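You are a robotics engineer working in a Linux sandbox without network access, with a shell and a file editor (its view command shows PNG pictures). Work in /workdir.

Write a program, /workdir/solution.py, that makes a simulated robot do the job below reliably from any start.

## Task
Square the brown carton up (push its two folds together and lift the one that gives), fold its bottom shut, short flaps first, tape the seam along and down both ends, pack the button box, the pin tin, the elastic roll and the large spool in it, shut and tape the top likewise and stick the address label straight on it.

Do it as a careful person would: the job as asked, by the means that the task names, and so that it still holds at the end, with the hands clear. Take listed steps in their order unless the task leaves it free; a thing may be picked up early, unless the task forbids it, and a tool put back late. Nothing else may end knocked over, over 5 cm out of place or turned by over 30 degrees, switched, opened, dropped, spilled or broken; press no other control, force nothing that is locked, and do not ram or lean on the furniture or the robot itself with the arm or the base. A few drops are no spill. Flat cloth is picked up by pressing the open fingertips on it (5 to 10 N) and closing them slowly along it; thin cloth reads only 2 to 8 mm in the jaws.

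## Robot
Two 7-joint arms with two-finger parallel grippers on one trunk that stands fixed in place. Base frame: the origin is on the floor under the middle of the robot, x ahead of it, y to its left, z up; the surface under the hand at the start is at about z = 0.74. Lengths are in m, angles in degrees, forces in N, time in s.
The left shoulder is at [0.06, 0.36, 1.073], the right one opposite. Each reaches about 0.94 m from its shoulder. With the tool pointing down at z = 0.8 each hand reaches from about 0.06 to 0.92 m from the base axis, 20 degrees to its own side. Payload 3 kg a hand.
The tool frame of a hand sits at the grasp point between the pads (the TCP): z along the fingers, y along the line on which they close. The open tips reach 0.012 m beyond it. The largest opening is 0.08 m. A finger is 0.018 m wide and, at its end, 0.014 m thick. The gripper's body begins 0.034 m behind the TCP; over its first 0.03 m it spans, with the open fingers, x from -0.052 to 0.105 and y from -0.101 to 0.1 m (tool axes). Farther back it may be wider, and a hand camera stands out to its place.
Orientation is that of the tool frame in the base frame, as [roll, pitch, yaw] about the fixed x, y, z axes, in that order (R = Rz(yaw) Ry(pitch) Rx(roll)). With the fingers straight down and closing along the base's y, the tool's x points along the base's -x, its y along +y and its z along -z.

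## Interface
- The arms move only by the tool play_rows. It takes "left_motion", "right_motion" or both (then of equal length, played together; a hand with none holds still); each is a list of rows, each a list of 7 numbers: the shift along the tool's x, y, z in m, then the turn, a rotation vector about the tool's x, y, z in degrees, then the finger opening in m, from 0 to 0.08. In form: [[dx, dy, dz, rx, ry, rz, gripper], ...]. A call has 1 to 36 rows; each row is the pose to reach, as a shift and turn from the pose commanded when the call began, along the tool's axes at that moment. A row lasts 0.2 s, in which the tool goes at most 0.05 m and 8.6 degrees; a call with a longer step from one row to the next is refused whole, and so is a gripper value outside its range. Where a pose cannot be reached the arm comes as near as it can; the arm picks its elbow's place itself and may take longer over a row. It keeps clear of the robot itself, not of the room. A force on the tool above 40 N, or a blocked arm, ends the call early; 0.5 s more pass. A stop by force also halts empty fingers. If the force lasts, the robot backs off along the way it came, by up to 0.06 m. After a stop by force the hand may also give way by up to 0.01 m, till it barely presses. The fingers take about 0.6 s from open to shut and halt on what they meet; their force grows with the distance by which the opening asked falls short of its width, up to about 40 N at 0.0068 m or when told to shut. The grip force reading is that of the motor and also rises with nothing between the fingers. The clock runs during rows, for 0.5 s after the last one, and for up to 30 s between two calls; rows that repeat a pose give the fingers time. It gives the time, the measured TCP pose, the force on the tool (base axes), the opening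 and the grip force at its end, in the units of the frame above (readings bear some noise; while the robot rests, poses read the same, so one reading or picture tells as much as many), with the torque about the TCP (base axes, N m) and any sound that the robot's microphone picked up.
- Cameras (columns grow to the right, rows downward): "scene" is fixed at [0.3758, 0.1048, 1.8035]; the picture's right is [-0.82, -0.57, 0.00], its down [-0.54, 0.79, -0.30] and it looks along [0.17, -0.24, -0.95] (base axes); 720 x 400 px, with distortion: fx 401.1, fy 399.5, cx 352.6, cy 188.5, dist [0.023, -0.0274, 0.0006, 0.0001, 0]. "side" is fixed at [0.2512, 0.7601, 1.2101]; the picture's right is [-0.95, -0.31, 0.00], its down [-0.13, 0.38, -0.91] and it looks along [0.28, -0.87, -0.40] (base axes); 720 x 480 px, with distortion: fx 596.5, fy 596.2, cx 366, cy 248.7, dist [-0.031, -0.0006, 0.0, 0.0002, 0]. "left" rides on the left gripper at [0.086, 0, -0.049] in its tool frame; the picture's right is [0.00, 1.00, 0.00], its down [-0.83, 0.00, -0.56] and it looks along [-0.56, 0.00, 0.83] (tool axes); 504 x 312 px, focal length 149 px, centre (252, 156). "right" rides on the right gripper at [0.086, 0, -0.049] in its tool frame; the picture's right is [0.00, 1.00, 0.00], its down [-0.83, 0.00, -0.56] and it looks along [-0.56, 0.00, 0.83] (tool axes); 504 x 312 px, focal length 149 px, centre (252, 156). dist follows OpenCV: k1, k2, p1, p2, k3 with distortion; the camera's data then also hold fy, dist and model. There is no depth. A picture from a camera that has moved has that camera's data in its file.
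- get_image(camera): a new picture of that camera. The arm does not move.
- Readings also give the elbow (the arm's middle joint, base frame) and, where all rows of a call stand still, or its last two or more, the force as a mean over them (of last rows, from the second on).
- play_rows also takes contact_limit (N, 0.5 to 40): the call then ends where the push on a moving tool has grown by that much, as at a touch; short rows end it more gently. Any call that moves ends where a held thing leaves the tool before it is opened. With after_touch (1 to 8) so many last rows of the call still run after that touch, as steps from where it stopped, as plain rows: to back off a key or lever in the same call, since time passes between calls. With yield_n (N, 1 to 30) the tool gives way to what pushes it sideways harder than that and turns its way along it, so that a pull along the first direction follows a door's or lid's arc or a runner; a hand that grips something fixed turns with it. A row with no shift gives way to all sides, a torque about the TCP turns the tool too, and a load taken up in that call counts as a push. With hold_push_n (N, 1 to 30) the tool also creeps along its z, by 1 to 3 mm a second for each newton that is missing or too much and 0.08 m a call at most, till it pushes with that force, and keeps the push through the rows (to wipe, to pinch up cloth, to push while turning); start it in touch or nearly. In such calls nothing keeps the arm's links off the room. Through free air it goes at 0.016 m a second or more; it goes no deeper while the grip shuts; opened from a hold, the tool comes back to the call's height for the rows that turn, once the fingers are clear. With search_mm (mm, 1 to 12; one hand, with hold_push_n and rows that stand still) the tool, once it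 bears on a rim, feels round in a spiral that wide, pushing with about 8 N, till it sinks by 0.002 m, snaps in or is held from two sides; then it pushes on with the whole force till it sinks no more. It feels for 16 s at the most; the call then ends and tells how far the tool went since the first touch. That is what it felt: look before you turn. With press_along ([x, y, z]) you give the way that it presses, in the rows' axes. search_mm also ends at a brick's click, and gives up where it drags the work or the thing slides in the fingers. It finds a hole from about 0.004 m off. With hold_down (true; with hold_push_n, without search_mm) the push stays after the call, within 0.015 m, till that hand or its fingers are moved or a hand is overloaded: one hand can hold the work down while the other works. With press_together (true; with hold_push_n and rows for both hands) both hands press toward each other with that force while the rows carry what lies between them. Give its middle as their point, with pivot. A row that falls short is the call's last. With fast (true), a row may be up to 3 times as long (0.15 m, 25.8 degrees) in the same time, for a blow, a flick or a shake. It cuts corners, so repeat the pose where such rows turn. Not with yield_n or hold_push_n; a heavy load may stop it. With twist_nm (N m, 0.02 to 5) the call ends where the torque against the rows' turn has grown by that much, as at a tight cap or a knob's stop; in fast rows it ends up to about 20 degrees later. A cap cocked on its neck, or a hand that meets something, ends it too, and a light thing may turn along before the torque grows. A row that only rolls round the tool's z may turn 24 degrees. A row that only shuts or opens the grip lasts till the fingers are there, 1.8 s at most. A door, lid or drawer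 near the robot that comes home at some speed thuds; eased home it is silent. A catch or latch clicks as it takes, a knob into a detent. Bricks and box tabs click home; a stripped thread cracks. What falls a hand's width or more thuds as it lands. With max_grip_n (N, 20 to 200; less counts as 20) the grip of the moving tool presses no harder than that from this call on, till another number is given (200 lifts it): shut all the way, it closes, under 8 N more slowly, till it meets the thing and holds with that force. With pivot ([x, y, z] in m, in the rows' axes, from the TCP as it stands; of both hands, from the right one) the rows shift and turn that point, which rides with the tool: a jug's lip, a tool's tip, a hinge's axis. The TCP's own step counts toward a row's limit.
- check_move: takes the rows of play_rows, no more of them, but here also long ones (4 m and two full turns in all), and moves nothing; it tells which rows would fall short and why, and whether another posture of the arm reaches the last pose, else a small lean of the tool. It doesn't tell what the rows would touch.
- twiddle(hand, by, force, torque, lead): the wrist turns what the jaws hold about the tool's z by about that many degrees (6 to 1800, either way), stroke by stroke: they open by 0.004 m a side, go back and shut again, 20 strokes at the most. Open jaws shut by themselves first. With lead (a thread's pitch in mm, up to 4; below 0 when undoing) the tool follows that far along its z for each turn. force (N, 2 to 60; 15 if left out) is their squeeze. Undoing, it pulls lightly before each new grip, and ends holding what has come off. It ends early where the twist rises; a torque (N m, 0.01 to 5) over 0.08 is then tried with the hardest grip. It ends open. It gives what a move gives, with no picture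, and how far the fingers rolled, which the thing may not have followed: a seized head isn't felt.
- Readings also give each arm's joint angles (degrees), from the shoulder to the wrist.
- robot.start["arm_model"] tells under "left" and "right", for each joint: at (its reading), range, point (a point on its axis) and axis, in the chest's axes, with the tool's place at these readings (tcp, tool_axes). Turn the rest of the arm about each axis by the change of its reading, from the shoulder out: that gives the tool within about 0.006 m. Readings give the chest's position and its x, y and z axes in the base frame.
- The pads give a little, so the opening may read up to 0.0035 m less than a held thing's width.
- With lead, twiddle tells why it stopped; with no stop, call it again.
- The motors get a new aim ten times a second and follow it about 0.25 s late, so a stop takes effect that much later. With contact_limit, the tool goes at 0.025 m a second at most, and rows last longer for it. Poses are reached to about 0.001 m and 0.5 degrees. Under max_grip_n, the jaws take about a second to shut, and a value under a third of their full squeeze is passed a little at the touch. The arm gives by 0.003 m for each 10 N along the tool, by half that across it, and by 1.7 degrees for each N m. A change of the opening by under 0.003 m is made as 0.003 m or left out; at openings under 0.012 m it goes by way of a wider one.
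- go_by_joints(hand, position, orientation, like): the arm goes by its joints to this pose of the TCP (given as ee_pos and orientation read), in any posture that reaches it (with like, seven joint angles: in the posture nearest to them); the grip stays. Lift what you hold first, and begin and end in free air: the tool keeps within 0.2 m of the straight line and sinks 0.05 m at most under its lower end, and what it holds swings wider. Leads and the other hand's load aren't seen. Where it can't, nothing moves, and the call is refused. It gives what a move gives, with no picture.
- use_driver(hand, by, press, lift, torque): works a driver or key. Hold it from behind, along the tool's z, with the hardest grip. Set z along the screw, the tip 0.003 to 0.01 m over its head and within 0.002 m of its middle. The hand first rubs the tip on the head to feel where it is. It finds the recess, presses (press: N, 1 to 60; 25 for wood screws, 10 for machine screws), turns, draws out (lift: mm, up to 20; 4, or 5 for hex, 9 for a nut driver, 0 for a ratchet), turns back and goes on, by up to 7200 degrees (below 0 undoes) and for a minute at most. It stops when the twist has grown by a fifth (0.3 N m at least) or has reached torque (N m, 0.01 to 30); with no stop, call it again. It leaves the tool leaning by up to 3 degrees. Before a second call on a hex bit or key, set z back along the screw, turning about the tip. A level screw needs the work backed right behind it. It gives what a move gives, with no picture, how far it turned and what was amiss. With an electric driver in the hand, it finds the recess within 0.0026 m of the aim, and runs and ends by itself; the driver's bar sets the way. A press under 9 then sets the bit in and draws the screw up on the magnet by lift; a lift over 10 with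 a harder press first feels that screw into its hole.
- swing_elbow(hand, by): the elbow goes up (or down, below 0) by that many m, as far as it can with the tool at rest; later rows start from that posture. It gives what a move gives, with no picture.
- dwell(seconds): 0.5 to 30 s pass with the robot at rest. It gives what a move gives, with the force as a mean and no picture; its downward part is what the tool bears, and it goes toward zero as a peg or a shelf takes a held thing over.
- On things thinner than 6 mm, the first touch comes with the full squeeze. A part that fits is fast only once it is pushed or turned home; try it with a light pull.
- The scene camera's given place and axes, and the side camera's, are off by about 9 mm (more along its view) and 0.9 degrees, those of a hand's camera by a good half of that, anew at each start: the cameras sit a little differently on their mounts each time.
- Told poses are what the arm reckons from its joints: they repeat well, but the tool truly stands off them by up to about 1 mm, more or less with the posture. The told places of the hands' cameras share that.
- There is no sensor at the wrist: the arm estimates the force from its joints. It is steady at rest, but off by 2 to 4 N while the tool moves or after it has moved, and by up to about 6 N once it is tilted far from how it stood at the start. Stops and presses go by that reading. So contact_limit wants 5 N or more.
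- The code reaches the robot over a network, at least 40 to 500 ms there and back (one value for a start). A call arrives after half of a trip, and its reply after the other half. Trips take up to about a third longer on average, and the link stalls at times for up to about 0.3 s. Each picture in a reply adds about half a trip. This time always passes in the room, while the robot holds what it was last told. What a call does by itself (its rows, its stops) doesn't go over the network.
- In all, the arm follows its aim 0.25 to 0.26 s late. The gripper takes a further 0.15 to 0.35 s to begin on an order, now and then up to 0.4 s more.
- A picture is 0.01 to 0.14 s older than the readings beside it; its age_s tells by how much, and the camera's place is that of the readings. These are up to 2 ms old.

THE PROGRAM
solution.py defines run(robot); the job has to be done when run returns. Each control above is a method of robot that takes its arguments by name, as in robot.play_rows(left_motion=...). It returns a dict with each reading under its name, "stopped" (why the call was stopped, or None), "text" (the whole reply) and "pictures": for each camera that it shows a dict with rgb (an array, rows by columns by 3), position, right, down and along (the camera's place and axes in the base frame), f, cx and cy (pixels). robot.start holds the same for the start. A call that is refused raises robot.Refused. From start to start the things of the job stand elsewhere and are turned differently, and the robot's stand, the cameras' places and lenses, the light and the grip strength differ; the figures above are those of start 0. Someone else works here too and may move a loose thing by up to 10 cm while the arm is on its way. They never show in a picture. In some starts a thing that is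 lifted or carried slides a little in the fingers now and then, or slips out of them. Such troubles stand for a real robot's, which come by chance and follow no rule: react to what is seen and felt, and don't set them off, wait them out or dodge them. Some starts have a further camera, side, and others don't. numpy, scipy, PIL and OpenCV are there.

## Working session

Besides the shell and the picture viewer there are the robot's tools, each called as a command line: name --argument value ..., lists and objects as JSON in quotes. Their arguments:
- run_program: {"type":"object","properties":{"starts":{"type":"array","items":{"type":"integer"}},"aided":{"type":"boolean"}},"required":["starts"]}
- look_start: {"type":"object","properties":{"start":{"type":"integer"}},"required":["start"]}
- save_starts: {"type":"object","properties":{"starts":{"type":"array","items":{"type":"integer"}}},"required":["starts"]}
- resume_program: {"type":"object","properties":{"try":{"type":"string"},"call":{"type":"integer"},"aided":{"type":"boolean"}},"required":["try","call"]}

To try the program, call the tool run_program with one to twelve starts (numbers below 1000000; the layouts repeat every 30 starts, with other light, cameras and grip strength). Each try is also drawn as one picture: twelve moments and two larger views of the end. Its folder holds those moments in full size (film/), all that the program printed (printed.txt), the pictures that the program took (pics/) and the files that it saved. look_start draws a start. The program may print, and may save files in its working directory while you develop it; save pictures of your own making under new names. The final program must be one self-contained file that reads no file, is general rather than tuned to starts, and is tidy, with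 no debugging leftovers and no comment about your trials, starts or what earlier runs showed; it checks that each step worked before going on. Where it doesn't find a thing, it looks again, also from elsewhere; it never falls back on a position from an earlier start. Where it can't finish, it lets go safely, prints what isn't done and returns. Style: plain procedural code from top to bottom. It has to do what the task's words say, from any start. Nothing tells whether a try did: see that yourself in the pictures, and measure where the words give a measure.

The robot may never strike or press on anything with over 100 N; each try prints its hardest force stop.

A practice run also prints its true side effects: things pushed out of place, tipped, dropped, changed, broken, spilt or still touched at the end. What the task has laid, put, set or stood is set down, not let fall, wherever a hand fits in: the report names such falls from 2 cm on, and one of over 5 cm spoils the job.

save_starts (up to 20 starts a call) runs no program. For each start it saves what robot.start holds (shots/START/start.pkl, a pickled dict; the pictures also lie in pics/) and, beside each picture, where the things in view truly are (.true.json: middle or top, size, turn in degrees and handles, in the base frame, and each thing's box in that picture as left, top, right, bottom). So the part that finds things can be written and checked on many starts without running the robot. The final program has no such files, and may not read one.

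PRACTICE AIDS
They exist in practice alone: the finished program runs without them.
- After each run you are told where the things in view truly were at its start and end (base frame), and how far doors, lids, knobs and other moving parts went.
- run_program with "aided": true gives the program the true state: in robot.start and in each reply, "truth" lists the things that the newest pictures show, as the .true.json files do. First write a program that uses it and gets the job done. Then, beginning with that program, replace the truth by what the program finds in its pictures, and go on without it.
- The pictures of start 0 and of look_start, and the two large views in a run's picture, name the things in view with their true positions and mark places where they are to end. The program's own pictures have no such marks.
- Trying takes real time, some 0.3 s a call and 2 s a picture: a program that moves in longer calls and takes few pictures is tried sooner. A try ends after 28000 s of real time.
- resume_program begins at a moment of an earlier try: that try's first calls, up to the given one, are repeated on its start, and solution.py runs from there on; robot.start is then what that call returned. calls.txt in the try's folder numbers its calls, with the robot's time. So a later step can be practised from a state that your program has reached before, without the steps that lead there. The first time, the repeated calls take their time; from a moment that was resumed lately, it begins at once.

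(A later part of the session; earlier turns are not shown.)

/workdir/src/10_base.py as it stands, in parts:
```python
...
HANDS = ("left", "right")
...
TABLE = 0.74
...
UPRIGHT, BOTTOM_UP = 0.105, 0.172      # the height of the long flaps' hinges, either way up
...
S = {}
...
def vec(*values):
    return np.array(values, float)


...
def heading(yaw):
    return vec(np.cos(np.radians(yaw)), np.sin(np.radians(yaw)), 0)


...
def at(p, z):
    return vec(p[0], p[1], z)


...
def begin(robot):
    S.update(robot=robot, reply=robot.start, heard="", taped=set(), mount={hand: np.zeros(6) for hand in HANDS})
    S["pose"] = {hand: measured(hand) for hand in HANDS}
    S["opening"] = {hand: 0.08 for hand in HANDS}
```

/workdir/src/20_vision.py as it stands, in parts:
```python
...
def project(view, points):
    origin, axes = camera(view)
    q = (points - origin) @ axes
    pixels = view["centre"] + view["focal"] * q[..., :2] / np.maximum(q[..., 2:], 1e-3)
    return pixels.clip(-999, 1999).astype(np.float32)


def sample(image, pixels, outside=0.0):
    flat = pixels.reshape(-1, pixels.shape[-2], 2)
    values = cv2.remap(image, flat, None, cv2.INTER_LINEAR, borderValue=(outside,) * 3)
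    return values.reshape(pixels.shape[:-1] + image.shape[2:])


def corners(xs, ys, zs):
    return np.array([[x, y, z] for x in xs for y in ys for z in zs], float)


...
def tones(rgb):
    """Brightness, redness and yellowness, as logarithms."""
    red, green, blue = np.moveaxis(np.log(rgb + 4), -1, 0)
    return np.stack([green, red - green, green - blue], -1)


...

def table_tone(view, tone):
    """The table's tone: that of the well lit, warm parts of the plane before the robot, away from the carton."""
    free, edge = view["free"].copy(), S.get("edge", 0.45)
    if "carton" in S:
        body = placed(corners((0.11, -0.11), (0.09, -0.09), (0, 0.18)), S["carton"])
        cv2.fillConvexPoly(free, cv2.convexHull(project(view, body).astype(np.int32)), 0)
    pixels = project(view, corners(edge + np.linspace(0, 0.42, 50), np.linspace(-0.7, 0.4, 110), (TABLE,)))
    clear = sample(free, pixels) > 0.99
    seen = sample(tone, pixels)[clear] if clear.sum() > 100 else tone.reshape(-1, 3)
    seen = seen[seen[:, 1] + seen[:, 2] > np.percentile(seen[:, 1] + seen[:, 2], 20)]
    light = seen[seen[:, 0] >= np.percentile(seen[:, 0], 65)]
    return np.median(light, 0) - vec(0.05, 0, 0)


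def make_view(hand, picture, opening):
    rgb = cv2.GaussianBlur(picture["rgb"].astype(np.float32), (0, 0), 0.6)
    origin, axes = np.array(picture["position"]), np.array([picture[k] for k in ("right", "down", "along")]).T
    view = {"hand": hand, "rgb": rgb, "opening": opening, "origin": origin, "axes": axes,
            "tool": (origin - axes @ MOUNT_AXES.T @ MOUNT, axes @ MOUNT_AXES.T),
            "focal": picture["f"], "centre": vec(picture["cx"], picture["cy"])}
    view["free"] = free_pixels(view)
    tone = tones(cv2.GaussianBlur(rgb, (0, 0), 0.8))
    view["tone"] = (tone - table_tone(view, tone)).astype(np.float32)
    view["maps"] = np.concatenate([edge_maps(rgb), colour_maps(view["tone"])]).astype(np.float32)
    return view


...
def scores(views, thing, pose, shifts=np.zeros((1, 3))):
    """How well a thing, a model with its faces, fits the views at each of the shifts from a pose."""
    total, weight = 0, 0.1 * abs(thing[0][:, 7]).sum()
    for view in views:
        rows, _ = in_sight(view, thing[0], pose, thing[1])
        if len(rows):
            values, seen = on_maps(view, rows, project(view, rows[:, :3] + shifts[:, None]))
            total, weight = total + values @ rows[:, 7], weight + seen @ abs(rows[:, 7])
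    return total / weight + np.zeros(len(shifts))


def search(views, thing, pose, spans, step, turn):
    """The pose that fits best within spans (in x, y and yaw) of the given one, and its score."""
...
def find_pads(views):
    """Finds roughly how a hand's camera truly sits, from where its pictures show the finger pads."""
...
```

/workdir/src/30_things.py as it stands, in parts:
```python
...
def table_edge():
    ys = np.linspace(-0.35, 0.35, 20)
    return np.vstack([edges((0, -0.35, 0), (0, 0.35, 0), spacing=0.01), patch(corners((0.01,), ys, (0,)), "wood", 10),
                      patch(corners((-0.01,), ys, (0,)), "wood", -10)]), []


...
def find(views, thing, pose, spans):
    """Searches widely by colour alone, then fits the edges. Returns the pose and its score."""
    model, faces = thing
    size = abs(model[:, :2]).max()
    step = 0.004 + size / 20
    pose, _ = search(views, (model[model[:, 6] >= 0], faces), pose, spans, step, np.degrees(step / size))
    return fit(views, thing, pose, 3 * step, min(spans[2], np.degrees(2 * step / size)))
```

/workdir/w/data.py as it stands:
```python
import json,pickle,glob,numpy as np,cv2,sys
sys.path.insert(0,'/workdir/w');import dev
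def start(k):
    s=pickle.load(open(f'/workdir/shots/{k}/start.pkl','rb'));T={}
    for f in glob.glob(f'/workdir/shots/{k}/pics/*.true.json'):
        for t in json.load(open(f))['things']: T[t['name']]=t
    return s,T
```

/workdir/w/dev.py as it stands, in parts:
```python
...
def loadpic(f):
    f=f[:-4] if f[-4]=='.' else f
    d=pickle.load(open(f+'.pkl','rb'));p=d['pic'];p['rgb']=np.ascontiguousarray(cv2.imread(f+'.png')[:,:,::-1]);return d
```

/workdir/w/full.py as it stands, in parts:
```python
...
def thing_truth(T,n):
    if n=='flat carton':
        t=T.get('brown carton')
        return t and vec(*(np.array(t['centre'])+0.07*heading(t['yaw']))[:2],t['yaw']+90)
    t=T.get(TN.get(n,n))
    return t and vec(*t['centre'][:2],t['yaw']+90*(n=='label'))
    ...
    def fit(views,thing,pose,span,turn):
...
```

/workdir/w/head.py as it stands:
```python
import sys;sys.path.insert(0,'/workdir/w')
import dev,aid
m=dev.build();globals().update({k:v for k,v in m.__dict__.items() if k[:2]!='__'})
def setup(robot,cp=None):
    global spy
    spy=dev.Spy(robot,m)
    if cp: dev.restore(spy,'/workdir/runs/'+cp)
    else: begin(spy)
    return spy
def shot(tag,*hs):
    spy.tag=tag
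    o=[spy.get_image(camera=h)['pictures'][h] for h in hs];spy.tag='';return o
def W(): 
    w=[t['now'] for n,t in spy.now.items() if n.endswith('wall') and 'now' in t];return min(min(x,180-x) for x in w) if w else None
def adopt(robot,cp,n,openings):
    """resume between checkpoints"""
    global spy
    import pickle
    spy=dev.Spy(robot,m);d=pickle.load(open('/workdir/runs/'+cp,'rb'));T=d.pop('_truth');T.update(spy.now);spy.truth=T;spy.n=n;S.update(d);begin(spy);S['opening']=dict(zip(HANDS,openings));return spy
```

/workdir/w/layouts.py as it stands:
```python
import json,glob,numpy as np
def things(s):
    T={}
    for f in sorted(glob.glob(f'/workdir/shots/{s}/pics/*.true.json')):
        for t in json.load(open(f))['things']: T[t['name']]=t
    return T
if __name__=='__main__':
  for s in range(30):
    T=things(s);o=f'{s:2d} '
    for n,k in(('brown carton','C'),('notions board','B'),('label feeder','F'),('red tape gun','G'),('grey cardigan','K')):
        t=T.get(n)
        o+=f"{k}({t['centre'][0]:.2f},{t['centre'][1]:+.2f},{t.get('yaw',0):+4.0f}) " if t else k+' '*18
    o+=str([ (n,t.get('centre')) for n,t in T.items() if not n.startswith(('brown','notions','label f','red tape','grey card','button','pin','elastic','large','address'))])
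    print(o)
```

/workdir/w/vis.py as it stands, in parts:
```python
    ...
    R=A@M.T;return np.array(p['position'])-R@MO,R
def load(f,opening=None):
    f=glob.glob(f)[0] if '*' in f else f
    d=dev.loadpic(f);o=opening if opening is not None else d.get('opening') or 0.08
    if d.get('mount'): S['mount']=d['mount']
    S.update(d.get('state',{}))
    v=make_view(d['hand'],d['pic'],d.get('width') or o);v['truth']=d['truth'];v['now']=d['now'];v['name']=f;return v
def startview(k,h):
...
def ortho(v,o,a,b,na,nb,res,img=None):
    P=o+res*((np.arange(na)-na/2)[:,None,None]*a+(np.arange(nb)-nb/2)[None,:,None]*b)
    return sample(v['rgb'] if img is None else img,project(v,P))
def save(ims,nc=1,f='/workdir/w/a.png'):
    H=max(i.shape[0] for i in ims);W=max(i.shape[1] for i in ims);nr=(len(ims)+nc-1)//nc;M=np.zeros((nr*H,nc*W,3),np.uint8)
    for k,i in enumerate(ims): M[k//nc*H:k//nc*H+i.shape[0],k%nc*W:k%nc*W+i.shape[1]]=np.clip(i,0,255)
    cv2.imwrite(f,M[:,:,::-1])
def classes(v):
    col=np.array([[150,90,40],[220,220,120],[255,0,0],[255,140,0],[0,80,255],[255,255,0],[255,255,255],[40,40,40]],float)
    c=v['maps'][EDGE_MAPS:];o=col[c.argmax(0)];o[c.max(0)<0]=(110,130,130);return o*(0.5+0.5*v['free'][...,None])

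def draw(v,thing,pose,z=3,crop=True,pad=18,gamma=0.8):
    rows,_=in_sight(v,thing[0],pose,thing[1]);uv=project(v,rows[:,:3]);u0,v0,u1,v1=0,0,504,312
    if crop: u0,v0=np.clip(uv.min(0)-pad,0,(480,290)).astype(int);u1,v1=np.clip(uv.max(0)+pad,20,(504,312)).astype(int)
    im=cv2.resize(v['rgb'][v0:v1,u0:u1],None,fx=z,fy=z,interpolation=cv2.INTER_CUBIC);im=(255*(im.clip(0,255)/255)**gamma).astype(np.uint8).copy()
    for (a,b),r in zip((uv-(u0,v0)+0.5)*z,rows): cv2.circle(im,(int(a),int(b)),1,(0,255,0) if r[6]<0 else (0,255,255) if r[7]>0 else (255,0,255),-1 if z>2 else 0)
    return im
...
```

```bash
cd /workdir && cat > w/t2.py <<'E'
from vis import *
for run in ('081_start1','081_start28'):
    for f in sorted(glob.glob(f'/workdir/runs/{run}/p*.pkl'))[:44:2]:
        v=load(f);tone=tones(cv2.GaussianBlur(v['rgb'],(0,0),0.8))
        print(f.split('/')[-1][:18],np.round(table_tone(v,tone),2),end=' | ')
    print()
E
cd w && python3 t2.py
```

```text
p002_l_look_from.p [5.16 0.13 0.3 ] | p005_l_look_from.p [5.22 0.13 0.29] | p008_l_look_from.p [5.24 0.13 0.29] | p011_l_look_from.p [5.22 0.13 0.3 ] | p017_r_close_in.pk [5.   0.13 0.27] | p028_l_see_carton. [5.32 0.13 0.29] | p041_l_see_carton. [5.22 0.13 0.29] | p054_l_see_carton. [5.25 0.13 0.28] | p062_l_see_carton. [5.26 0.13 0.29] | p082_l_see_carton. [5.29 0.13 0.28] | p093_l_see_carton. [5.27 0.13 0.28] | p104_l_fold_shut.p [5.2  0.14 0.31] | p108_r_close_in.pk [5.13 0.14 0.26] | p155_l_see_carton. [5.24 0.13 0.28] | p176_l_see_carton. [5.29 0.12 0.28] | p186_l_see_carton. [5.25 0.13 0.28] | p190_l_close_in.pk [5.26 0.12 0.27] | p199_l_trouble.pkl [5.18 0.13 0.3 ] | 
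p002_l_look_from.p [5.1  0.13 0.28] | p005_l_look_from.p [5.05 0.12 0.26] | p008_l_look_from.p [5.1  0.13 0.28] | p011_l_look_from.p [5.14 0.13 0.27] | p017_r_close_in.pk [5.24 0.04 0.1 ] | p022_r_look_around [5.05 0.1  0.25] | p028_r_look_around [5.13 0.1  0.25] | p033_r_close_in.pk [5.17 0.03 0.1 ] | p038_r_look_around [5.13 0.1  0.25] | p044_r_look_around [5.19 0.1  0.25] | p049_r_close_in.pk [5.21 0.04 0.1 ] | p054_r_look_around [5.14 0.1  0.25] | p060_r_look_around [5.25 0.1  0.24] | p063_l_trouble.pkl [5.19 0.12 0.26] | 
```

```bash
cd /workdir && grep -a "FIT" runs/081_start0/log.txt | head -12 | cut -c1-100; cat > w/lay.py <<'E'
from head import *
import layouts,full,json
EDGE={}
def layout(k):
    T=layouts.things(k);d={n:full.thing_truth(T,n) for n in m.THINGS};return d,T
if __name__=='__main__':
    d,T=layout(0);print([(n,t.get('centre'),t.get('size')) for n,t in T.items() if 'carton' not in n][:14])
    for k in range(30):
        d,T=layout(k);print(k,' '.join(n[:1]+('(%.2f,%+.2f,%+4.0f)'%tuple(d[n]) if d[n] is not None else '?'*17) for n in('flat carton','tape gun','board','label')),[ (n[:8],np.round(t['centre'][:2],2).tolist()) for n,t in T.items() if 'leaf' in n or 'table' in n])
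E
cd w && python3 lay.py
```

```text
   FIT flat carton find [ 0.58  -0.222  0.824] s=0.54 err=0.4,-1.9,0.8° C[0.58,-0.15,0.742] -90/0 Wb
   FIT tape gun find [ 0.616 -0.522 12.558] s=0.72 err=5.7,-1.5,2.6° C[0.58,-0.15,0.742] -90/0 Wb=17
   FIT label find [0.719 0.072 0.505] s=0.61 err=0.2,1.9,0.5° C[0.58,-0.15,0.742] -90/0 Wb=178 Wl=2
   FIT board find [  0.563   0.2   -13.498] s=0.29 err=49.2,-13.4,0.5° C[0.58,-0.15,0.742] -90/0 Wb=
   FIT board find [  0.513   0.212 -13.203] s=0.49 err=-1.2,-1.2,0.8° C[0.58,-0.15,0.742] -90/0 Wb=1
   FIT button box find [  0.452   0.182 -10.069] s=0.70 err=-1.1,-1.5,0.9° C[0.58,-0.15,0.742] -90/0
   FIT pin tin find [  0.553   0.158 -17.891] s=0.72 err=-0.6,-0.5,1.1° C[0.58,-0.15,0.742] -90/0 Wb
   FIT elastic roll find [  0.472   0.267 -13.186] s=0.86 err=-2.0,-0.7,0.8° C[0.58,-0.15,0.742] -90
   FIT large spool find [  0.574   0.244 -13.179] s=0.83 err=-1.4,-0.2,0.8° C[0.58,-0.15,0.742] -90/
   FIT flat carton close_in [ 0.58  -0.223 -0.216] s=0.48 err=0.3,-2.5,-0.2° C[0.58,-0.15,0.742] -90
   FIT flat carton close_in [ 0.589 -0.223  0.052] s=0.31 err=9.4,-2.7,0.1° C[0.58,-0.15,0.742] -90/
   FIT flat carton find [ 0.58  -0.222  0.056] s=0.60 err=0.5,-2.0,0.1° C[0.58,-0.15,0.742] -90/0 Wb
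[('button box', [0.453, 0.183, 0.76], [0.07, 0.048, 0.024]), ('pin tin', [0.554, 0.158, 0.758], [0.06, 0.044, 0.02]), ('elastic roll', [0.474, 0.268, 0.76], [0.054, 0.054, 0.024]), ('large spool', [0.575, 0.244, 0.776], [0.04, 0.04, 0.056]), ('address label', [0.719, 0.07, 0.815], [0.076, 0.114, 0.0]), ('notions board', [0.514, 0.213, 0.744], [0.2, 0.17, 0.008]), ('grey cardigan', [0.745, 0.309, 0.768], None), ('label feeder', [0.745, 0.07, 0.777], [0.12, 0.118, 0.075])]
0 f(0.58,-0.22,  +0) t????????????????? b(0.51,+0.21, -14) l(0.72,+0.07,  +0) []
1 f(0.61,-0.21,  -6) t????????????????? b(0.63,+0.13,-107) l(0.84,+0.01, +26) []
2 f(0.68,-0.20, +14) t????????????????? b(0.66,+0.15, +92) l(0.84,+0.11, +11) []
3 f(0.59,-0.12,  +9) t????????????????? b(0.52,+0.25, +60) l(0.73,+0.16,  -5) []
4 f(0.67,-0.25, +46) t????????????????? b(0.58,+0.07, +68) l(0.80,-0.03, -13) []
5 f(0.62,-0.32, +39) t????????????????? b(0.57,+0.07,-117) l(0.79,-0.03,  -6) []
6 f(0.50,-0.25, +28) t(0.49,-0.54, +13) b(0.45,+0.05, -89) l(0.62,+0.05,  -5) [('carton l', [0.86, -0.38])]
7 f(0.70,-0.33, +46) t????????????????? b(0.64,+0.00, -90) l(0.83,-0.01, -14) []
8 f(0.60,-0.26, +23) t????????????????? b(0.49,+0.05, -90) l(0.65,+0.02,  -2) []
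9 f(0.64,-0.31, -17) t????????????????? b(0.64,+0.05, -90) l(0.83,+0.02, +14) []
10 f(0.57,-0.19, +22) t????????????????? b(0.47,+0.23,-106) l(0.70,+0.11, +12) []
11 f(0.62,-0.17, -13) t(0.61,-0.45, +18) b(0.54,+0.15, -97) l(0.73,+0.12, +28) []
12 f(0.69,-0.22, -19) t(0.71,-0.52, +10) b(0.64,+0.10, -90) l(0.82,+0.07,  +0) []
13 f(0.55,-0.15,  -9) t????????????????? b????????????????? l(0.64,+0.16,  +0) []
14 f(0.65,-0.27, +64) t????????????????? b(0.53,+0.08,+177) l(0.70,-0.02,  +2) []
15 f(0.63,-0.22,  +0) t????????????????? b(0.59,+0.10, -90) l(0.77,+0.07,  +0) []
16 f(0.59,-0.13, -26) t(0.63,-0.42,  +9) b(0.55,+0.19,+168) l(0.72,+0.18,  -5) []
17 f(0.57,-0.26, -21) t????????????????? b(0.53,+0.17,-113) l(0.71,+0.05, -18) []
18 f(0.68,-0.13,  +5) t????????????????? b(0.56,+0.22,-179) l(0.80,+0.12, +22) []
19 f(0.64,-0.21,  +6) t????????????????? b(0.64,+0.15, -90) l(0.83,+0.18, -26) []
20 f(0.48,-0.22,  +0) t????????????????? b(0.45,+0.08,+165) l(0.62,+0.07,  +0) []
21 f(0.63,-0.35, +19) t????????????????? b(0.54,+0.00, -90) l(0.70,-0.04, +12) []
22 f(0.53,-0.33, -13) t????????????????? b(0.49,+0.00, -90) l(0.70,+0.02, -28) []
23 f(0.53,-0.27,  +0) t????????????????? b????????????????? l(0.67,+0.02,  +0) []
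24 f(0.66,-0.26, +22) t????????????????? b(0.61,+0.14,+163) l(0.80,+0.08, -11) []
25 f(0.66,-0.32, +24) t????????????????? b(0.64,+0.00, -90) l(0.83,-0.01,  +4) []
26 f(0.58,-0.20, +20) t(0.57,-0.49, +10) b(0.55,+0.11,  +2) l(0.74,+0.15,  -3) []
27 f(0.62,-0.25, -20) t????????????????? b(0.54,+0.05, -90) l(0.74,+0.07, -10) []
28 f(0.50,-0.20, +20) t????????????????? b(0.44,+0.15, -90) l(0.61,+0.16, -33) [('carton l', [0.9, -0.21])]
29 f(0.63,-0.23,  +7) t????????????????? b(0.55,+0.14, -85) l(0.78,+0.07,  +5) []
```

```bash
cd /workdir && cat > w/t3.py <<'E'
from head import *
import lay,full,glob,pickle,re,json
out={}
for k in range(30):
    d,T=lay.layout(k);edge=None
    for f in sorted(glob.glob(f'/workdir/runs/*_start{k}/p0*.pkl'))[-60:]:
        if all(v is not None for v in d.values()): break
        try: p=pickle.load(open(f,'rb'))
        except Exception: continue
        if int(re.search(r'/p(\d+)',f).group(1))>16: continue
        for n in d:
            if d[n] is None: d[n]=full.thing_truth(p['truth'],n)
    out[k]=d
    print(k,[n for n in d if d[n] is None],end='; ')
pickle.dump(out,open('lay.pkl','wb'))
E
cd w && python3 t3.py; ls ../runs | sed 's/.*start//' | sort -n | uniq | tr '\n' ' '; ls ../shots | tr '\n' ' '; ls ../shots/1 ../shots/1/pics; ls ../runs/081_start1 | grep -v '^p'
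```

```text
0 []; 1 []; 2 []; 3 []; 4 []; 5 []; 6 []; 7 []; 8 ['tape gun']; 9 ['tape gun']; 10 []; 11 []; 12 []; 13 ['tape gun', 'board']; 14 ['tape gun']; 15 ['tape gun']; 16 []; 17 []; 18 ['tape gun']; 19 ['tape gun']; 20 []; 21 ['tape gun']; 22 ['tape gun']; 23 ['tape gun', 'board']; 24 ['tape gun']; 25 ['tape gun']; 26 []; 27 ['tape gun']; 28 []; 29 ['tape gun']; 0 1 2 3 4 5 6 7 10 14 16 17 19 20 21 28 0 1 10 11 12 13 14 15 16 17 18 19 2 20 21 22 23 24 25 26 27 28 29 3 4 5 6 7 8 9 ../shots/1:
pics
start.pkl

../shots/1/pics:
000_left.json
000_left.png
000_left.true.json
000_right.json
000_right.png
000_right.true.json
000_scene.json
000_scene.png
000_scene.true.json
000_side.json
000_side.png
000_side.true.json
calls.txt
cp_1.pkl
cp_2.pkl
cp_3.pkl
cp_4.pkl
cp_5.pkl
cp_6.pkl
film
film.png
log.txt
solution.py
```

```bash
cd /workdir && cat > w/t3.py <<'E'
from vis import *
import pickle
out=pickle.load(open('lay.pkl','rb'))
S['mount']['fix']=np.zeros(6)
for k in range(30):
    s,T=data.start(k);views=[]
    for c in('scene','side'):
        if c not in s['pictures']: continue
        p=dict(s['pictures'][c]);K=np.array([[p['f'],0,p['cx']],[0,p.get('fy',p['f']),p['cy']],[0,0,1]]);K2=K.copy();K2[1,1]=p['f']
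        if 'dist' in p: p['rgb']=cv2.undistort(p['rgb'],K,np.array(p['dist']),None,K2)
        fp=m.free_pixels;m.free_pixels=lambda v:np.ones(v['rgb'].shape[:2],np.float32)
        views.append(make_view('fix',p,0.08));m.free_pixels=fp
    views+=[make_view(h,s['pictures'][h],0.08) for h in HANDS]
    d=out[k];d['edge']=search(views,table_edge(),vec(0.4,-0.15,0),(0.16,0,0),0.005,1)[0][0];o=''
    for n in('tape gun','board'):
        if d[n] is None: d[n],sc=find(views,THINGS[n],*AREAS[n]);o+=' %s %.2f'%(n,sc)
    print(k,'e%.3f'%d['edge'],' '.join(n[:1]+'(%.2f,%+.2f,%+4.0f)'%(d[n][0]-d['edge'],d[n][1],d[n][2]) for n in('flat carton','tape gun','board','label')),o)
pickle.dump(out,open('lay2.pkl','wb'))
E
cd w && time python3 t3.py
```

```text
0 e0.385 f(0.19,-0.22,  +0) t(0.22,-0.52, +10) b(0.13,+0.21, -14) l(0.33,+0.07,  +0) 
1 e0.485 f(0.13,-0.21,  -6) t(0.24,-0.61, +10) b(0.14,+0.13,-107) l(0.36,+0.01, +26) 
2 e0.495 f(0.18,-0.20, +14) t(0.23,-0.46, +13) b(0.17,+0.15, +92) l(0.34,+0.11, +11) 
3 e0.390 f(0.20,-0.12,  +9) t(0.20,-0.44, +26) b(0.13,+0.25, +60) l(0.34,+0.16,  -5) 
4 e0.435 f(0.23,-0.25, +46) t(0.20,-0.61, +25) b(0.14,+0.07, +68) l(0.36,-0.03, -13) 
5 e0.440 f(0.18,-0.32, +39) t(0.24,-0.56, +10) b(0.13,+0.07,-117) l(0.35,-0.03,  -6) 
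6 e0.305 f(0.19,-0.25, +28) t(0.18,-0.54, +13) b(0.14,+0.05, -89) l(0.32,+0.05,  -5) 
7 e0.495 f(0.21,-0.33, +46) t(0.18,-0.62, +11) b(0.15,+0.00, -90) l(0.34,-0.01, -14) 
8 e0.340 f(0.26,-0.26, +23) t(0.21,-0.55,  +6) b(0.15,+0.05, -90) l(0.30,+0.02,  -2)  tape gun 0.24
9 e0.485 f(0.15,-0.31, -17) t(0.23,-0.57,  -5) b(0.15,+0.05, -90) l(0.35,+0.02, +14)  tape gun 0.45
10 e0.340 f(0.23,-0.19, +22) t(0.23,-0.44, -11) b(0.13,+0.23,-106) l(0.36,+0.11, +12) 
11 e0.390 f(0.23,-0.17, -13) t(0.22,-0.45, +18) b(0.15,+0.15, -97) l(0.34,+0.12, +28) 
12 e0.480 f(0.21,-0.22, -19) t(0.23,-0.52, +10) b(0.16,+0.10, -90) l(0.34,+0.07,  +0) 
13 e0.330 f(0.22,-0.15,  -9) t(0.22,-0.41,  +5) b(0.25,-0.07,  -9) l(0.31,+0.16,  +0)  tape gun 0.23 board 0.29
14 e0.385 f(0.27,-0.27, +64) t(0.25,-0.64, +16) b(0.14,+0.08,+177) l(0.32,-0.02,  +2)  tape gun 0.37
15 e0.425 f(0.20,-0.22,  +0) t(0.24,-0.51,  +6) b(0.16,+0.10, -90) l(0.34,+0.07,  +0)  tape gun 0.31
16 e0.415 f(0.18,-0.13, -26) t(0.21,-0.42,  +9) b(0.14,+0.19,+168) l(0.31,+0.18,  -5) 
17 e0.375 f(0.20,-0.26, -21) t(0.24,-0.54, +13) b(0.15,+0.17,-113) l(0.33,+0.05, -18) 
18 e0.445 f(0.23,-0.13,  +5) t(0.09,-0.72, +18) b(0.11,+0.22,-179) l(0.36,+0.12, +22)  tape gun 0.29
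19 e0.465 f(0.18,-0.21,  +6) t(0.27,-0.51,  +1) b(0.17,+0.15, -90) l(0.37,+0.18, -26)  tape gun 0.61
20 e0.305 f(0.17,-0.22,  +0) t(0.20,-0.52, +10) b(0.14,+0.08,+165) l(0.31,+0.07,  +0) 
21 e0.390 f(0.24,-0.35, +19) t(0.22,-0.65,  +6) b(0.15,+0.00, -90) l(0.31,-0.04, +12)  tape gun 0.48
22 e0.335 f(0.19,-0.33, -13) t(0.24,-0.63,  -3) b(0.15,+0.00, -90) l(0.37,+0.02, -28)  tape gun 0.15
23 e0.335 f(0.20,-0.27,  +0) t(0.22,-0.57, +14) b(0.15,+0.05, -90) l(0.33,+0.02,  +0)  tape gun 0.32 board 0.30
24 e0.475 f(0.18,-0.26, +22) t(0.23,-0.61,  +3) b(0.14,+0.14,+163) l(0.32,+0.08, -11)  tape gun 0.26
25 e0.485 f(0.17,-0.32, +24) t(0.19,-0.66, +12) b(0.15,+0.00, -90) l(0.35,-0.01,  +4)  tape gun 0.42
26 e0.390 f(0.19,-0.20, +20) t(0.18,-0.49, +10) b(0.16,+0.11,  +2) l(0.35,+0.15,  -3) 
27 e0.390 f(0.23,-0.25, -20) t(0.24,-0.55,  +8) b(0.15,+0.05, -90) l(0.35,+0.07, -10)  tape gun 0.44
28 e0.280 f(0.22,-0.20, +20) t(0.22,-0.44,  -5) b(0.16,+0.15, -90) l(0.33,+0.16, -33) 
29 e0.420 f(0.21,-0.23,  +7) t(0.20,-0.51, +16) b(0.13,+0.14, -85) l(0.36,+0.07,  +5)  tape gun 0.30
real	0m20.615s
user	0m19.709s
sys	0m1.186s
```

```bash
cd /workdir && for k in 16 1 2 6 7 20 28; do grep -a "SURVEY" runs/081_start$k/log.txt | sed 's/array//g; s/  */ /g' | cut -c1-420; done;  grep -a "FIT" runs/081_start16/log.txt | head -9 | cut -c1-80
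```

```text
 SURVEY edge 0.390 flat carton 0.0,0.2,0.5° | tape gun 1.9,1.1,1.4° | label 55.3,-275.5,7.4° | board -0.6,0.8,-0.5° | button box -0.5,0.7,-0.5° | pin tin -1.5,0.6,-0.5° | elastic roll -0.4,1.3,-1.8° | large spool -0.7,0.6,-1.9° {'flat spot': ([ 0.495 , -0.2658, 0. ]), 'spot': ([ 0.505 , -0.2983, 0. ]), 'tape spot': ([ 0.5777, -0.2833, 0. ])}
 SURVEY edge 0.486 flat carton -0.7,-0.6,0.7° | tape gun -2.9,7.8,-4.9° | label -1.1,-0.1,-0.3° | board -1.9,-0.6,0.1° | button box -1.7,-0.7,0.3° | pin tin -2.0,-0.5,0.4° | elastic roll -1.6,-0.1,0.1° | large spool -1.6,-0.7,-0.1° {'flat spot': ([ 0.591, -0.278, 0. ]), 'spot': ([ 0.601, -0.303, 0. ]), 'tape spot': ([ 0.621, -0.253, 0. ])}
 SURVEY edge 0.488 flat carton -1.3,-0.5,-0.4° | tape gun 3.6,2.4,3.4° | label -0.9,0.4,-0.2° | board -1.5,0.3,0.2° | button box -1.1,0.4,0.1° | pin tin -1.9,-0.8,0.1° | elastic roll -1.0,0.1,0.1° | large spool -1.0,-0.3,0.1° {'flat spot': ([ 0.593, -0.194, 0. ]), 'spot': ([ 0.603, -0.2 , 0. ]), 'tape spot': ([ 0.6218, -0.2 , 0. ])}
 SURVEY edge 0.290 flat carton 1.2,-1.5,-0.8° | tape gun 2.0,-0.8,2.6° | label 1.4,-0.0,0.3° | board 1.2,0.1,0.1° | button box 0.9,0.5,0.2° | pin tin 0.7,0.2,0.0° | elastic roll 0.9,0.2,0.3° | large spool 1.0,0.2,0.2° {'flat spot': ([ 0.395 , -0.2655, 0. ]), 'spot': ([ 0.46 , -0.2905, 0. ]), 'tape spot': ([ 0.5327, -0.2405, 0. ])}
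 SURVEY edge 0.490 flat carton 1.7,-1.1,0.1° | tape gun 3.0,-6.6,3.2° | label -0.0,-0.3,0.5° | board 0.6,-1.3,0.1° | button box 0.8,-1.4,-0.1° | pin tin 0.8,-1.8,-0.1° | elastic roll 0.6,-0.9,-0.1° | large spool 0.7,-0.8,-0.5° {'flat spot': ([ 0.595 , -0.3165, 0. ]), 'spot': ([ 0.605 , -0.3415, 0. ]), 'tape spot': ([ 0.6227, -0.2915, 0. ])}
 SURVEY edge 0.292 flat carton -0.7,0.2,0.1° | tape gun 2.9,0.3,2.3° | label -0.3,1.4,0.3° | board -0.9,0.4,0.4° | button box -0.3,-0.1,0.2° | pin tin -1.4,-0.3,1.1° | elastic roll -0.4,1.1,0.3° | large spool -0.9,0.1,0.2° {'flat spot': ([ 0.397 , -0.2401, 0. ]), 'spot': ([ 0.46 , -0.2651, 0. ]), 'tape spot': ([ 0.5336, -0.2151, 0. ])}
 SURVEY edge 0.290 flat carton -1.3,-0.9,-0.3° | tape gun -0.6,2.5,2.4° | label -1.5,1.2,0.2° | board -1.3,-0.2,0.0° | button box -1.7,0.3,0.2° | pin tin -1.7,-0.1,0.0° | elastic roll -1.8,0.6,0.0° | large spool -1.5,0.3,0.1° {'flat spot': ([ 0.395 , -0.1821, 0. ]), 'spot': ([ 0.46, -0.2 , 0. ]), 'tape spot': ([ 0.5327, -0.2 , 0. ])}
   FIT flat carton find [  0.592  -0.135 -26.139] s=0.48 err=1.0,-1.0,-0.1° C[0.
   FIT tape gun find [ 0.628 -0.416 10.436] s=0.54 err=1.9,1.1,1.4° C[0.622,-0.0
   FIT label find [ 0.787 -0.088 -2.376] s=0.46 err=61.7,-263.9,2.6° C[0.622,-0.
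   FIT board find [  0.556   0.189 -13.752] s=0.40 err=3.7,-1.3,-1.8° C[0.622,-0
   FIT button box find [ 0.615  0.221 -9.958] s=0.67 err=3.1,-1.1,-1.0° C[0.622,
   FIT pin tin find [  0.511   0.244 -16.152] s=0.55 err=0.4,0.2,0.8° C[0.622,-0
   FIT elastic roll find [  0.595   0.136 -13.766] s=0.71 err=1.7,-0.1,-1.8° C[0
   FIT large spool find [  0.493   0.158 -13.75 ] s=0.74 err=1.5,-0.7,-1.7° C[0.
   FIT flat carton close_in [  0.59   -0.136 -25.754] s=0.52 err=-1.5,-2.2,0.2° 
```

```bash
cd /workdir/w && cat > t2.py <<'E'
from vis import *
fs=sorted(glob.glob('/workdir/runs/081_start16/p0*.pkl'))[:4]
st=pickle.load(open('/workdir/runs/081_start16/cp_1.pkl','rb'))
vs=[load(f) for f in fs];S['mount']=st['mount']
ims=[v['rgb'] for v in vs]+[classes(v) for v in vs]
save([ims[i] for i in(0,2,3,4,6,7)],3)
import full
t=full.thing_truth(st['_truth'],'label')
for p in (t,st['label']): print(p,[round(float(scores([v],THINGS['label'],p)[0]),2) for v in vs],fit(vs,THINGS['label'],p,0.01,4))
E
python3 t2.py
```

```text
[ 0.725  0.176 -5.   ] [0.57, 0.42, 0.69, 0.58] (array([ 0.7258,  0.1782, -4.7187]), np.float64(0.6296594926099589))
[ 0.7803 -0.0995  2.3702] [-0.16, -0.05, -0.08, -0.23] (array([ 0.7699, -0.0924,  0.5616]), np.float64(0.2370502483674234))
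```

View /workdir/w/a.png

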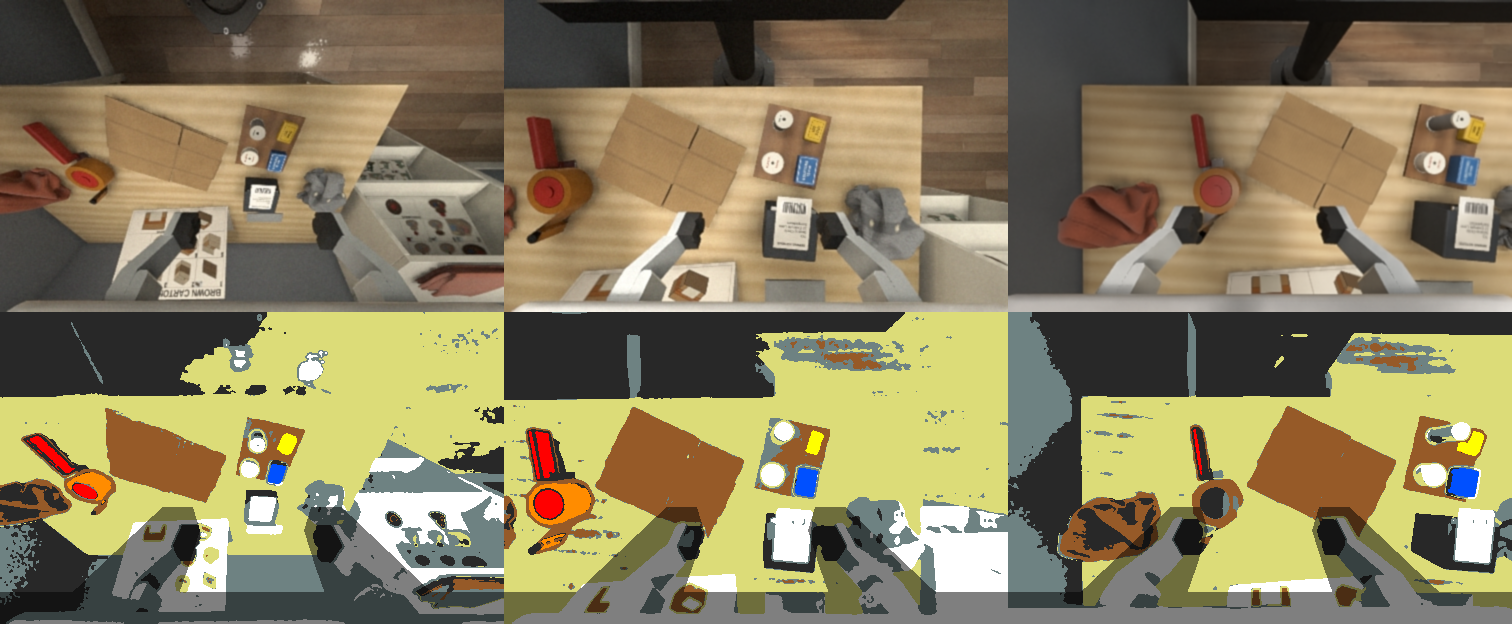

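```bash
cd /workdir/w && cat > t2.py <<'E'
from vis import *
import full
fs=sorted(glob.glob('/workdir/runs/081_start16/p0*.pkl'))[:4]
vs=[load(f) for f in fs];S['mount']={h:np.zeros(6) for h in HANDS}
for hand in HANDS: find_pads([v for v in vs if v['hand']==hand])
print(S['mount'], pickle.load(open('/workdir/runs/081_start16/cp_1.pkl','rb'))['mount'])
t=full.thing_truth(vs[-1]['truth'],'label');th=THINGS['label']
col=(th[0][th[0][:,6]>=0],[])
p,s=search(vs,col,*AREAS['label'],0.008,6);print(p,s,scores(vs,col,t))
q,s=find(vs,th,*AREAS['label']);print(q,s)
for x in (p,q,t): print([round(float(scores([v],th,x)[0]),2) for v in vs])
save([draw(v,th,q,z=3,pad=30) for v in vs],4)
E
python3 t2.py
```

```text
{'left': array([-0.0024, -0.0048, -0.0072,  0.    ,  0.    ,  0.    ]), 'right': array([-0.    , -0.    , -0.0048,  0.    ,  0.    ,  0.    ])} {'left': array([-0.0025, -0.0047, -0.0068, -0.0023, -0.0031, -0.001 ]), 'right': array([-0.0005,  0.0008, -0.0045,  0.0047,  0.0071, -0.0066])}
[ 0.788 -0.09   0.   ] 0.5733777731486304 [0.5313]
[ 0.7867 -0.0879 -2.3765] 0.4630619084474587
[0.39, 0.12, 0.0, 0.01]
[0.38, 0.12, 0.0, 0.12]
[0.53, 0.4, 0.67, 0.61]
```

View /workdir/w/a.png

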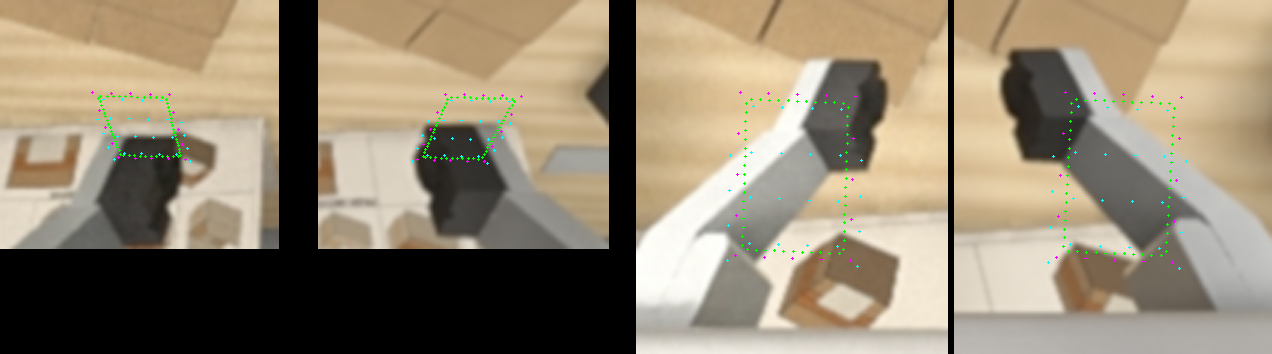

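```bash
cd /workdir/w && cat > t2.py <<'E'
from vis import *
fs=['/workdir/runs/081_start28/p003*.pkl','/workdir/runs/081_start28/p017*.pkl','/workdir/runs/081_start0/p052*.pkl']
vs=[load(f) for f in fs]
save([v['rgb'] for v in vs]+[classes(v) for v in vs],3)
for v in vs:
    t=tones(cv2.GaussianBlur(v['rgb'],(0,0),2));print(t[300,252],t[270,120],t[100,252],t[156,20])
E
python3 t2.py
```

```text
[ 4.7297 -0.0325  0.0107] [ 4.6811 -0.032   0.0316] [4.669  0.2053 0.3586] [ 4.5091 -0.0236  0.0227]
[5.097  0.0859 0.1894] [ 4.5719 -0.0388  0.0252] [4.5959 0.2142 0.3755] [5.2151 0.105  0.2824]
[5.3368 0.0502 0.1209] [4.5208 0.0287 0.1   ] [3.7417 0.2273 0.3967] [4.7229 0.1589 0.303 ]
```

View /workdir/w/a.png

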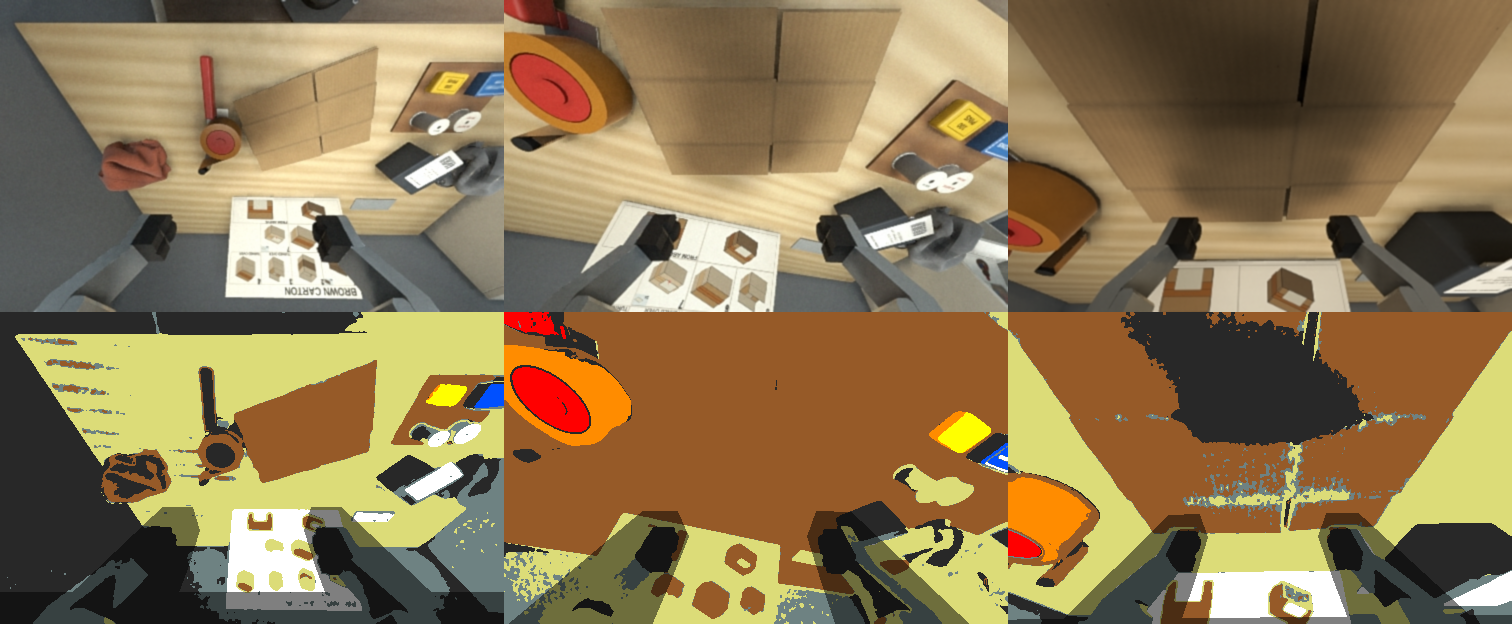

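```bash
cd /workdir && python3 - <<'E'
import re
f='src/20_vision.py';s=open(f).read()
a=s.index('def table_tone');b=s.index('def make_view')
s=s[:a]+'''def table_tone(view, tone):
    """The table's tone. Its hue is learnt from a hand's first picture, its brightness taken from each."""
    if view["hand"] not in S["wood"]:
        pixels = project(view, corners(np.linspace(0.5, 0.72, 40), np.linspace(-0.7, 0.4, 110), (TABLE,)))
        seen = sample(tone, pixels)[sample(view["free"], pixels) > 0.99]
        seen = seen[seen[:, 1] + seen[:, 2] > np.percentile(seen[:, 1] + seen[:, 2], 20)]
        S["wood"][view["hand"]] = np.median(seen[seen[:, 0] >= np.percentile(seen[:, 0], 65)], 0)
    wood = S["wood"][view["hand"]]
    alike = tone[(abs(tone - wood) < (0.5, 0.035, 0.05)).all(-1) & (view["free"] > 0), 0]
    return vec(np.percentile(alike, 80) if len(alike) > 3000 else wood[0], *wood[1:]) - vec(0.05, 0, 0)


'''+s[b:]
s=s.replace("total, weight = 0, 0.1 * abs(thing[0][:, 7]).sum()","total, weight = 0, 0.05 * (1 + len(views)) * abs(thing[0][:, 7]).sum()")
open(f,'w').write(s)
f='src/10_base.py';s=open(f).read()
s=s.replace('''    S.update(robot=robot, reply=robot.start, heard="", taped=set(), mount={hand: np.zeros(6) for hand in HANDS})
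''','''    S.update(robot=robot, reply=robot.start, heard="", taped=set(), wood={}, picked={})
    S["mount"] = {hand: np.zeros(6) for hand in HANDS}
''')
open(f,'w').write(s)
f='w/vis.py';s=open(f).read()
s=s.replace("    S.update(d.get('state',{}))\n","""    S.update(d.get('state',{}));run=f.rsplit('/',1)[0]
    if not d.get('state',{}).get('wood',{}).get(d['hand']) is not None:
        if run not in WOOD:
            S['wood']=WOOD[run]={}
            for g in sorted(glob.glob(run+'/p*.pkl'))[:2]: e=dev.loadpic(g);make_view(e['hand'],e['pic'],0.08)
        S['wood']=WOOD[run]
""").replace("def load(","WOOD={};S['wood']={}\ndef load(")
open(f,'w').write(s)
E
cd w && cat > t2.py <<'E'
from vis import *
fs=['/workdir/runs/081_start1/p155*.pkl','/workdir/runs/081_start1/p156*.pkl']+sorted(glob.glob('/workdir/runs/080_start17/p1[3-6]*see*.pkl'))[-2:]
ims=[]
for f in fs:
    v=load(f);c=S['carton'];o=at(c,TABLE+BOTTOM_UP+0.002);a,b=heading(c[2]),heading(c[2]+90)
    ims+=[cv2.resize(v['rgb'],None,fx=.8,fy=.8)]
    t=ortho(v,o,a,b,16,14,0.01,v['tone']);print(np.round(t[3:13].mean(0)[:,1:].T,2))
for r in ('081_start1','081_start28','081_start16','081_start0','081_start7','080_start17'): load(sorted(glob.glob(f'/workdir/runs/{r}/p*.pkl'))[0]);print(S['wood'])
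save(ims,4)
E
python3 t2.py
```

```text
[[0.24 0.07 0.06 0.07 0.09 0.23 0.29 0.29 0.28 0.24 0.09 0.06 0.06 0.06]
 [0.09 0.06 0.07 0.07 0.12 0.47 0.68 0.67 0.66 0.49 0.11 0.07 0.06 0.06]]
[[0.07 0.06 0.07 0.07 0.08 0.19 0.28 0.29 0.29 0.25 0.12 0.07 0.06 0.06]
 [0.06 0.06 0.07 0.07 0.09 0.33 0.64 0.67 0.66 0.52 0.16 0.07 0.06 0.06]]
[[0.28 0.23 0.2  0.08 0.04 0.05 0.05 0.07 0.18 0.24 0.25 0.24 0.2  0.08]
 [0.02 0.13 0.12 0.03 0.02 0.03 0.04 0.11 0.41 0.64 0.65 0.64 0.46 0.13]]
[[0.16 0.15 0.13 0.08 0.07 0.07 0.08 0.11 0.21 0.26 0.26 0.26 0.2  0.1 ]
 [0.14 0.14 0.11 0.07 0.06 0.06 0.07 0.14 0.42 0.61 0.63 0.6  0.36 0.12]]
{'left': array([5.1633, 0.1349, 0.3137], dtype=float32), 'right': array([5.0416, 0.1324, 0.2734], dtype=float32)}
{'left': array([5.1348, 0.1369, 0.2887], dtype=float32), 'right': array([5.397 , 0.1055, 0.2665], dtype=float32)}
{'left': array([4.9337, 0.19  , 0.349 ], dtype=float32), 'right': array([4.9363, 0.1651, 0.3169], dtype=float32)}
{'left': array([4.991 , 0.1558, 0.3074], dtype=float32), 'right': array([4.9166, 0.1546, 0.3319], dtype=float32)}
{'left': array([5.2052, 0.1484, 0.2565], dtype=float32), 'right': array([5.0929, 0.1514, 0.2966], dtype=float32)}
{'left': array([5.0736, 0.2013, 0.2903], dtype=float32), 'right': array([ 5.2517, -0.0579,  0.1354], dtype=float32)}
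```

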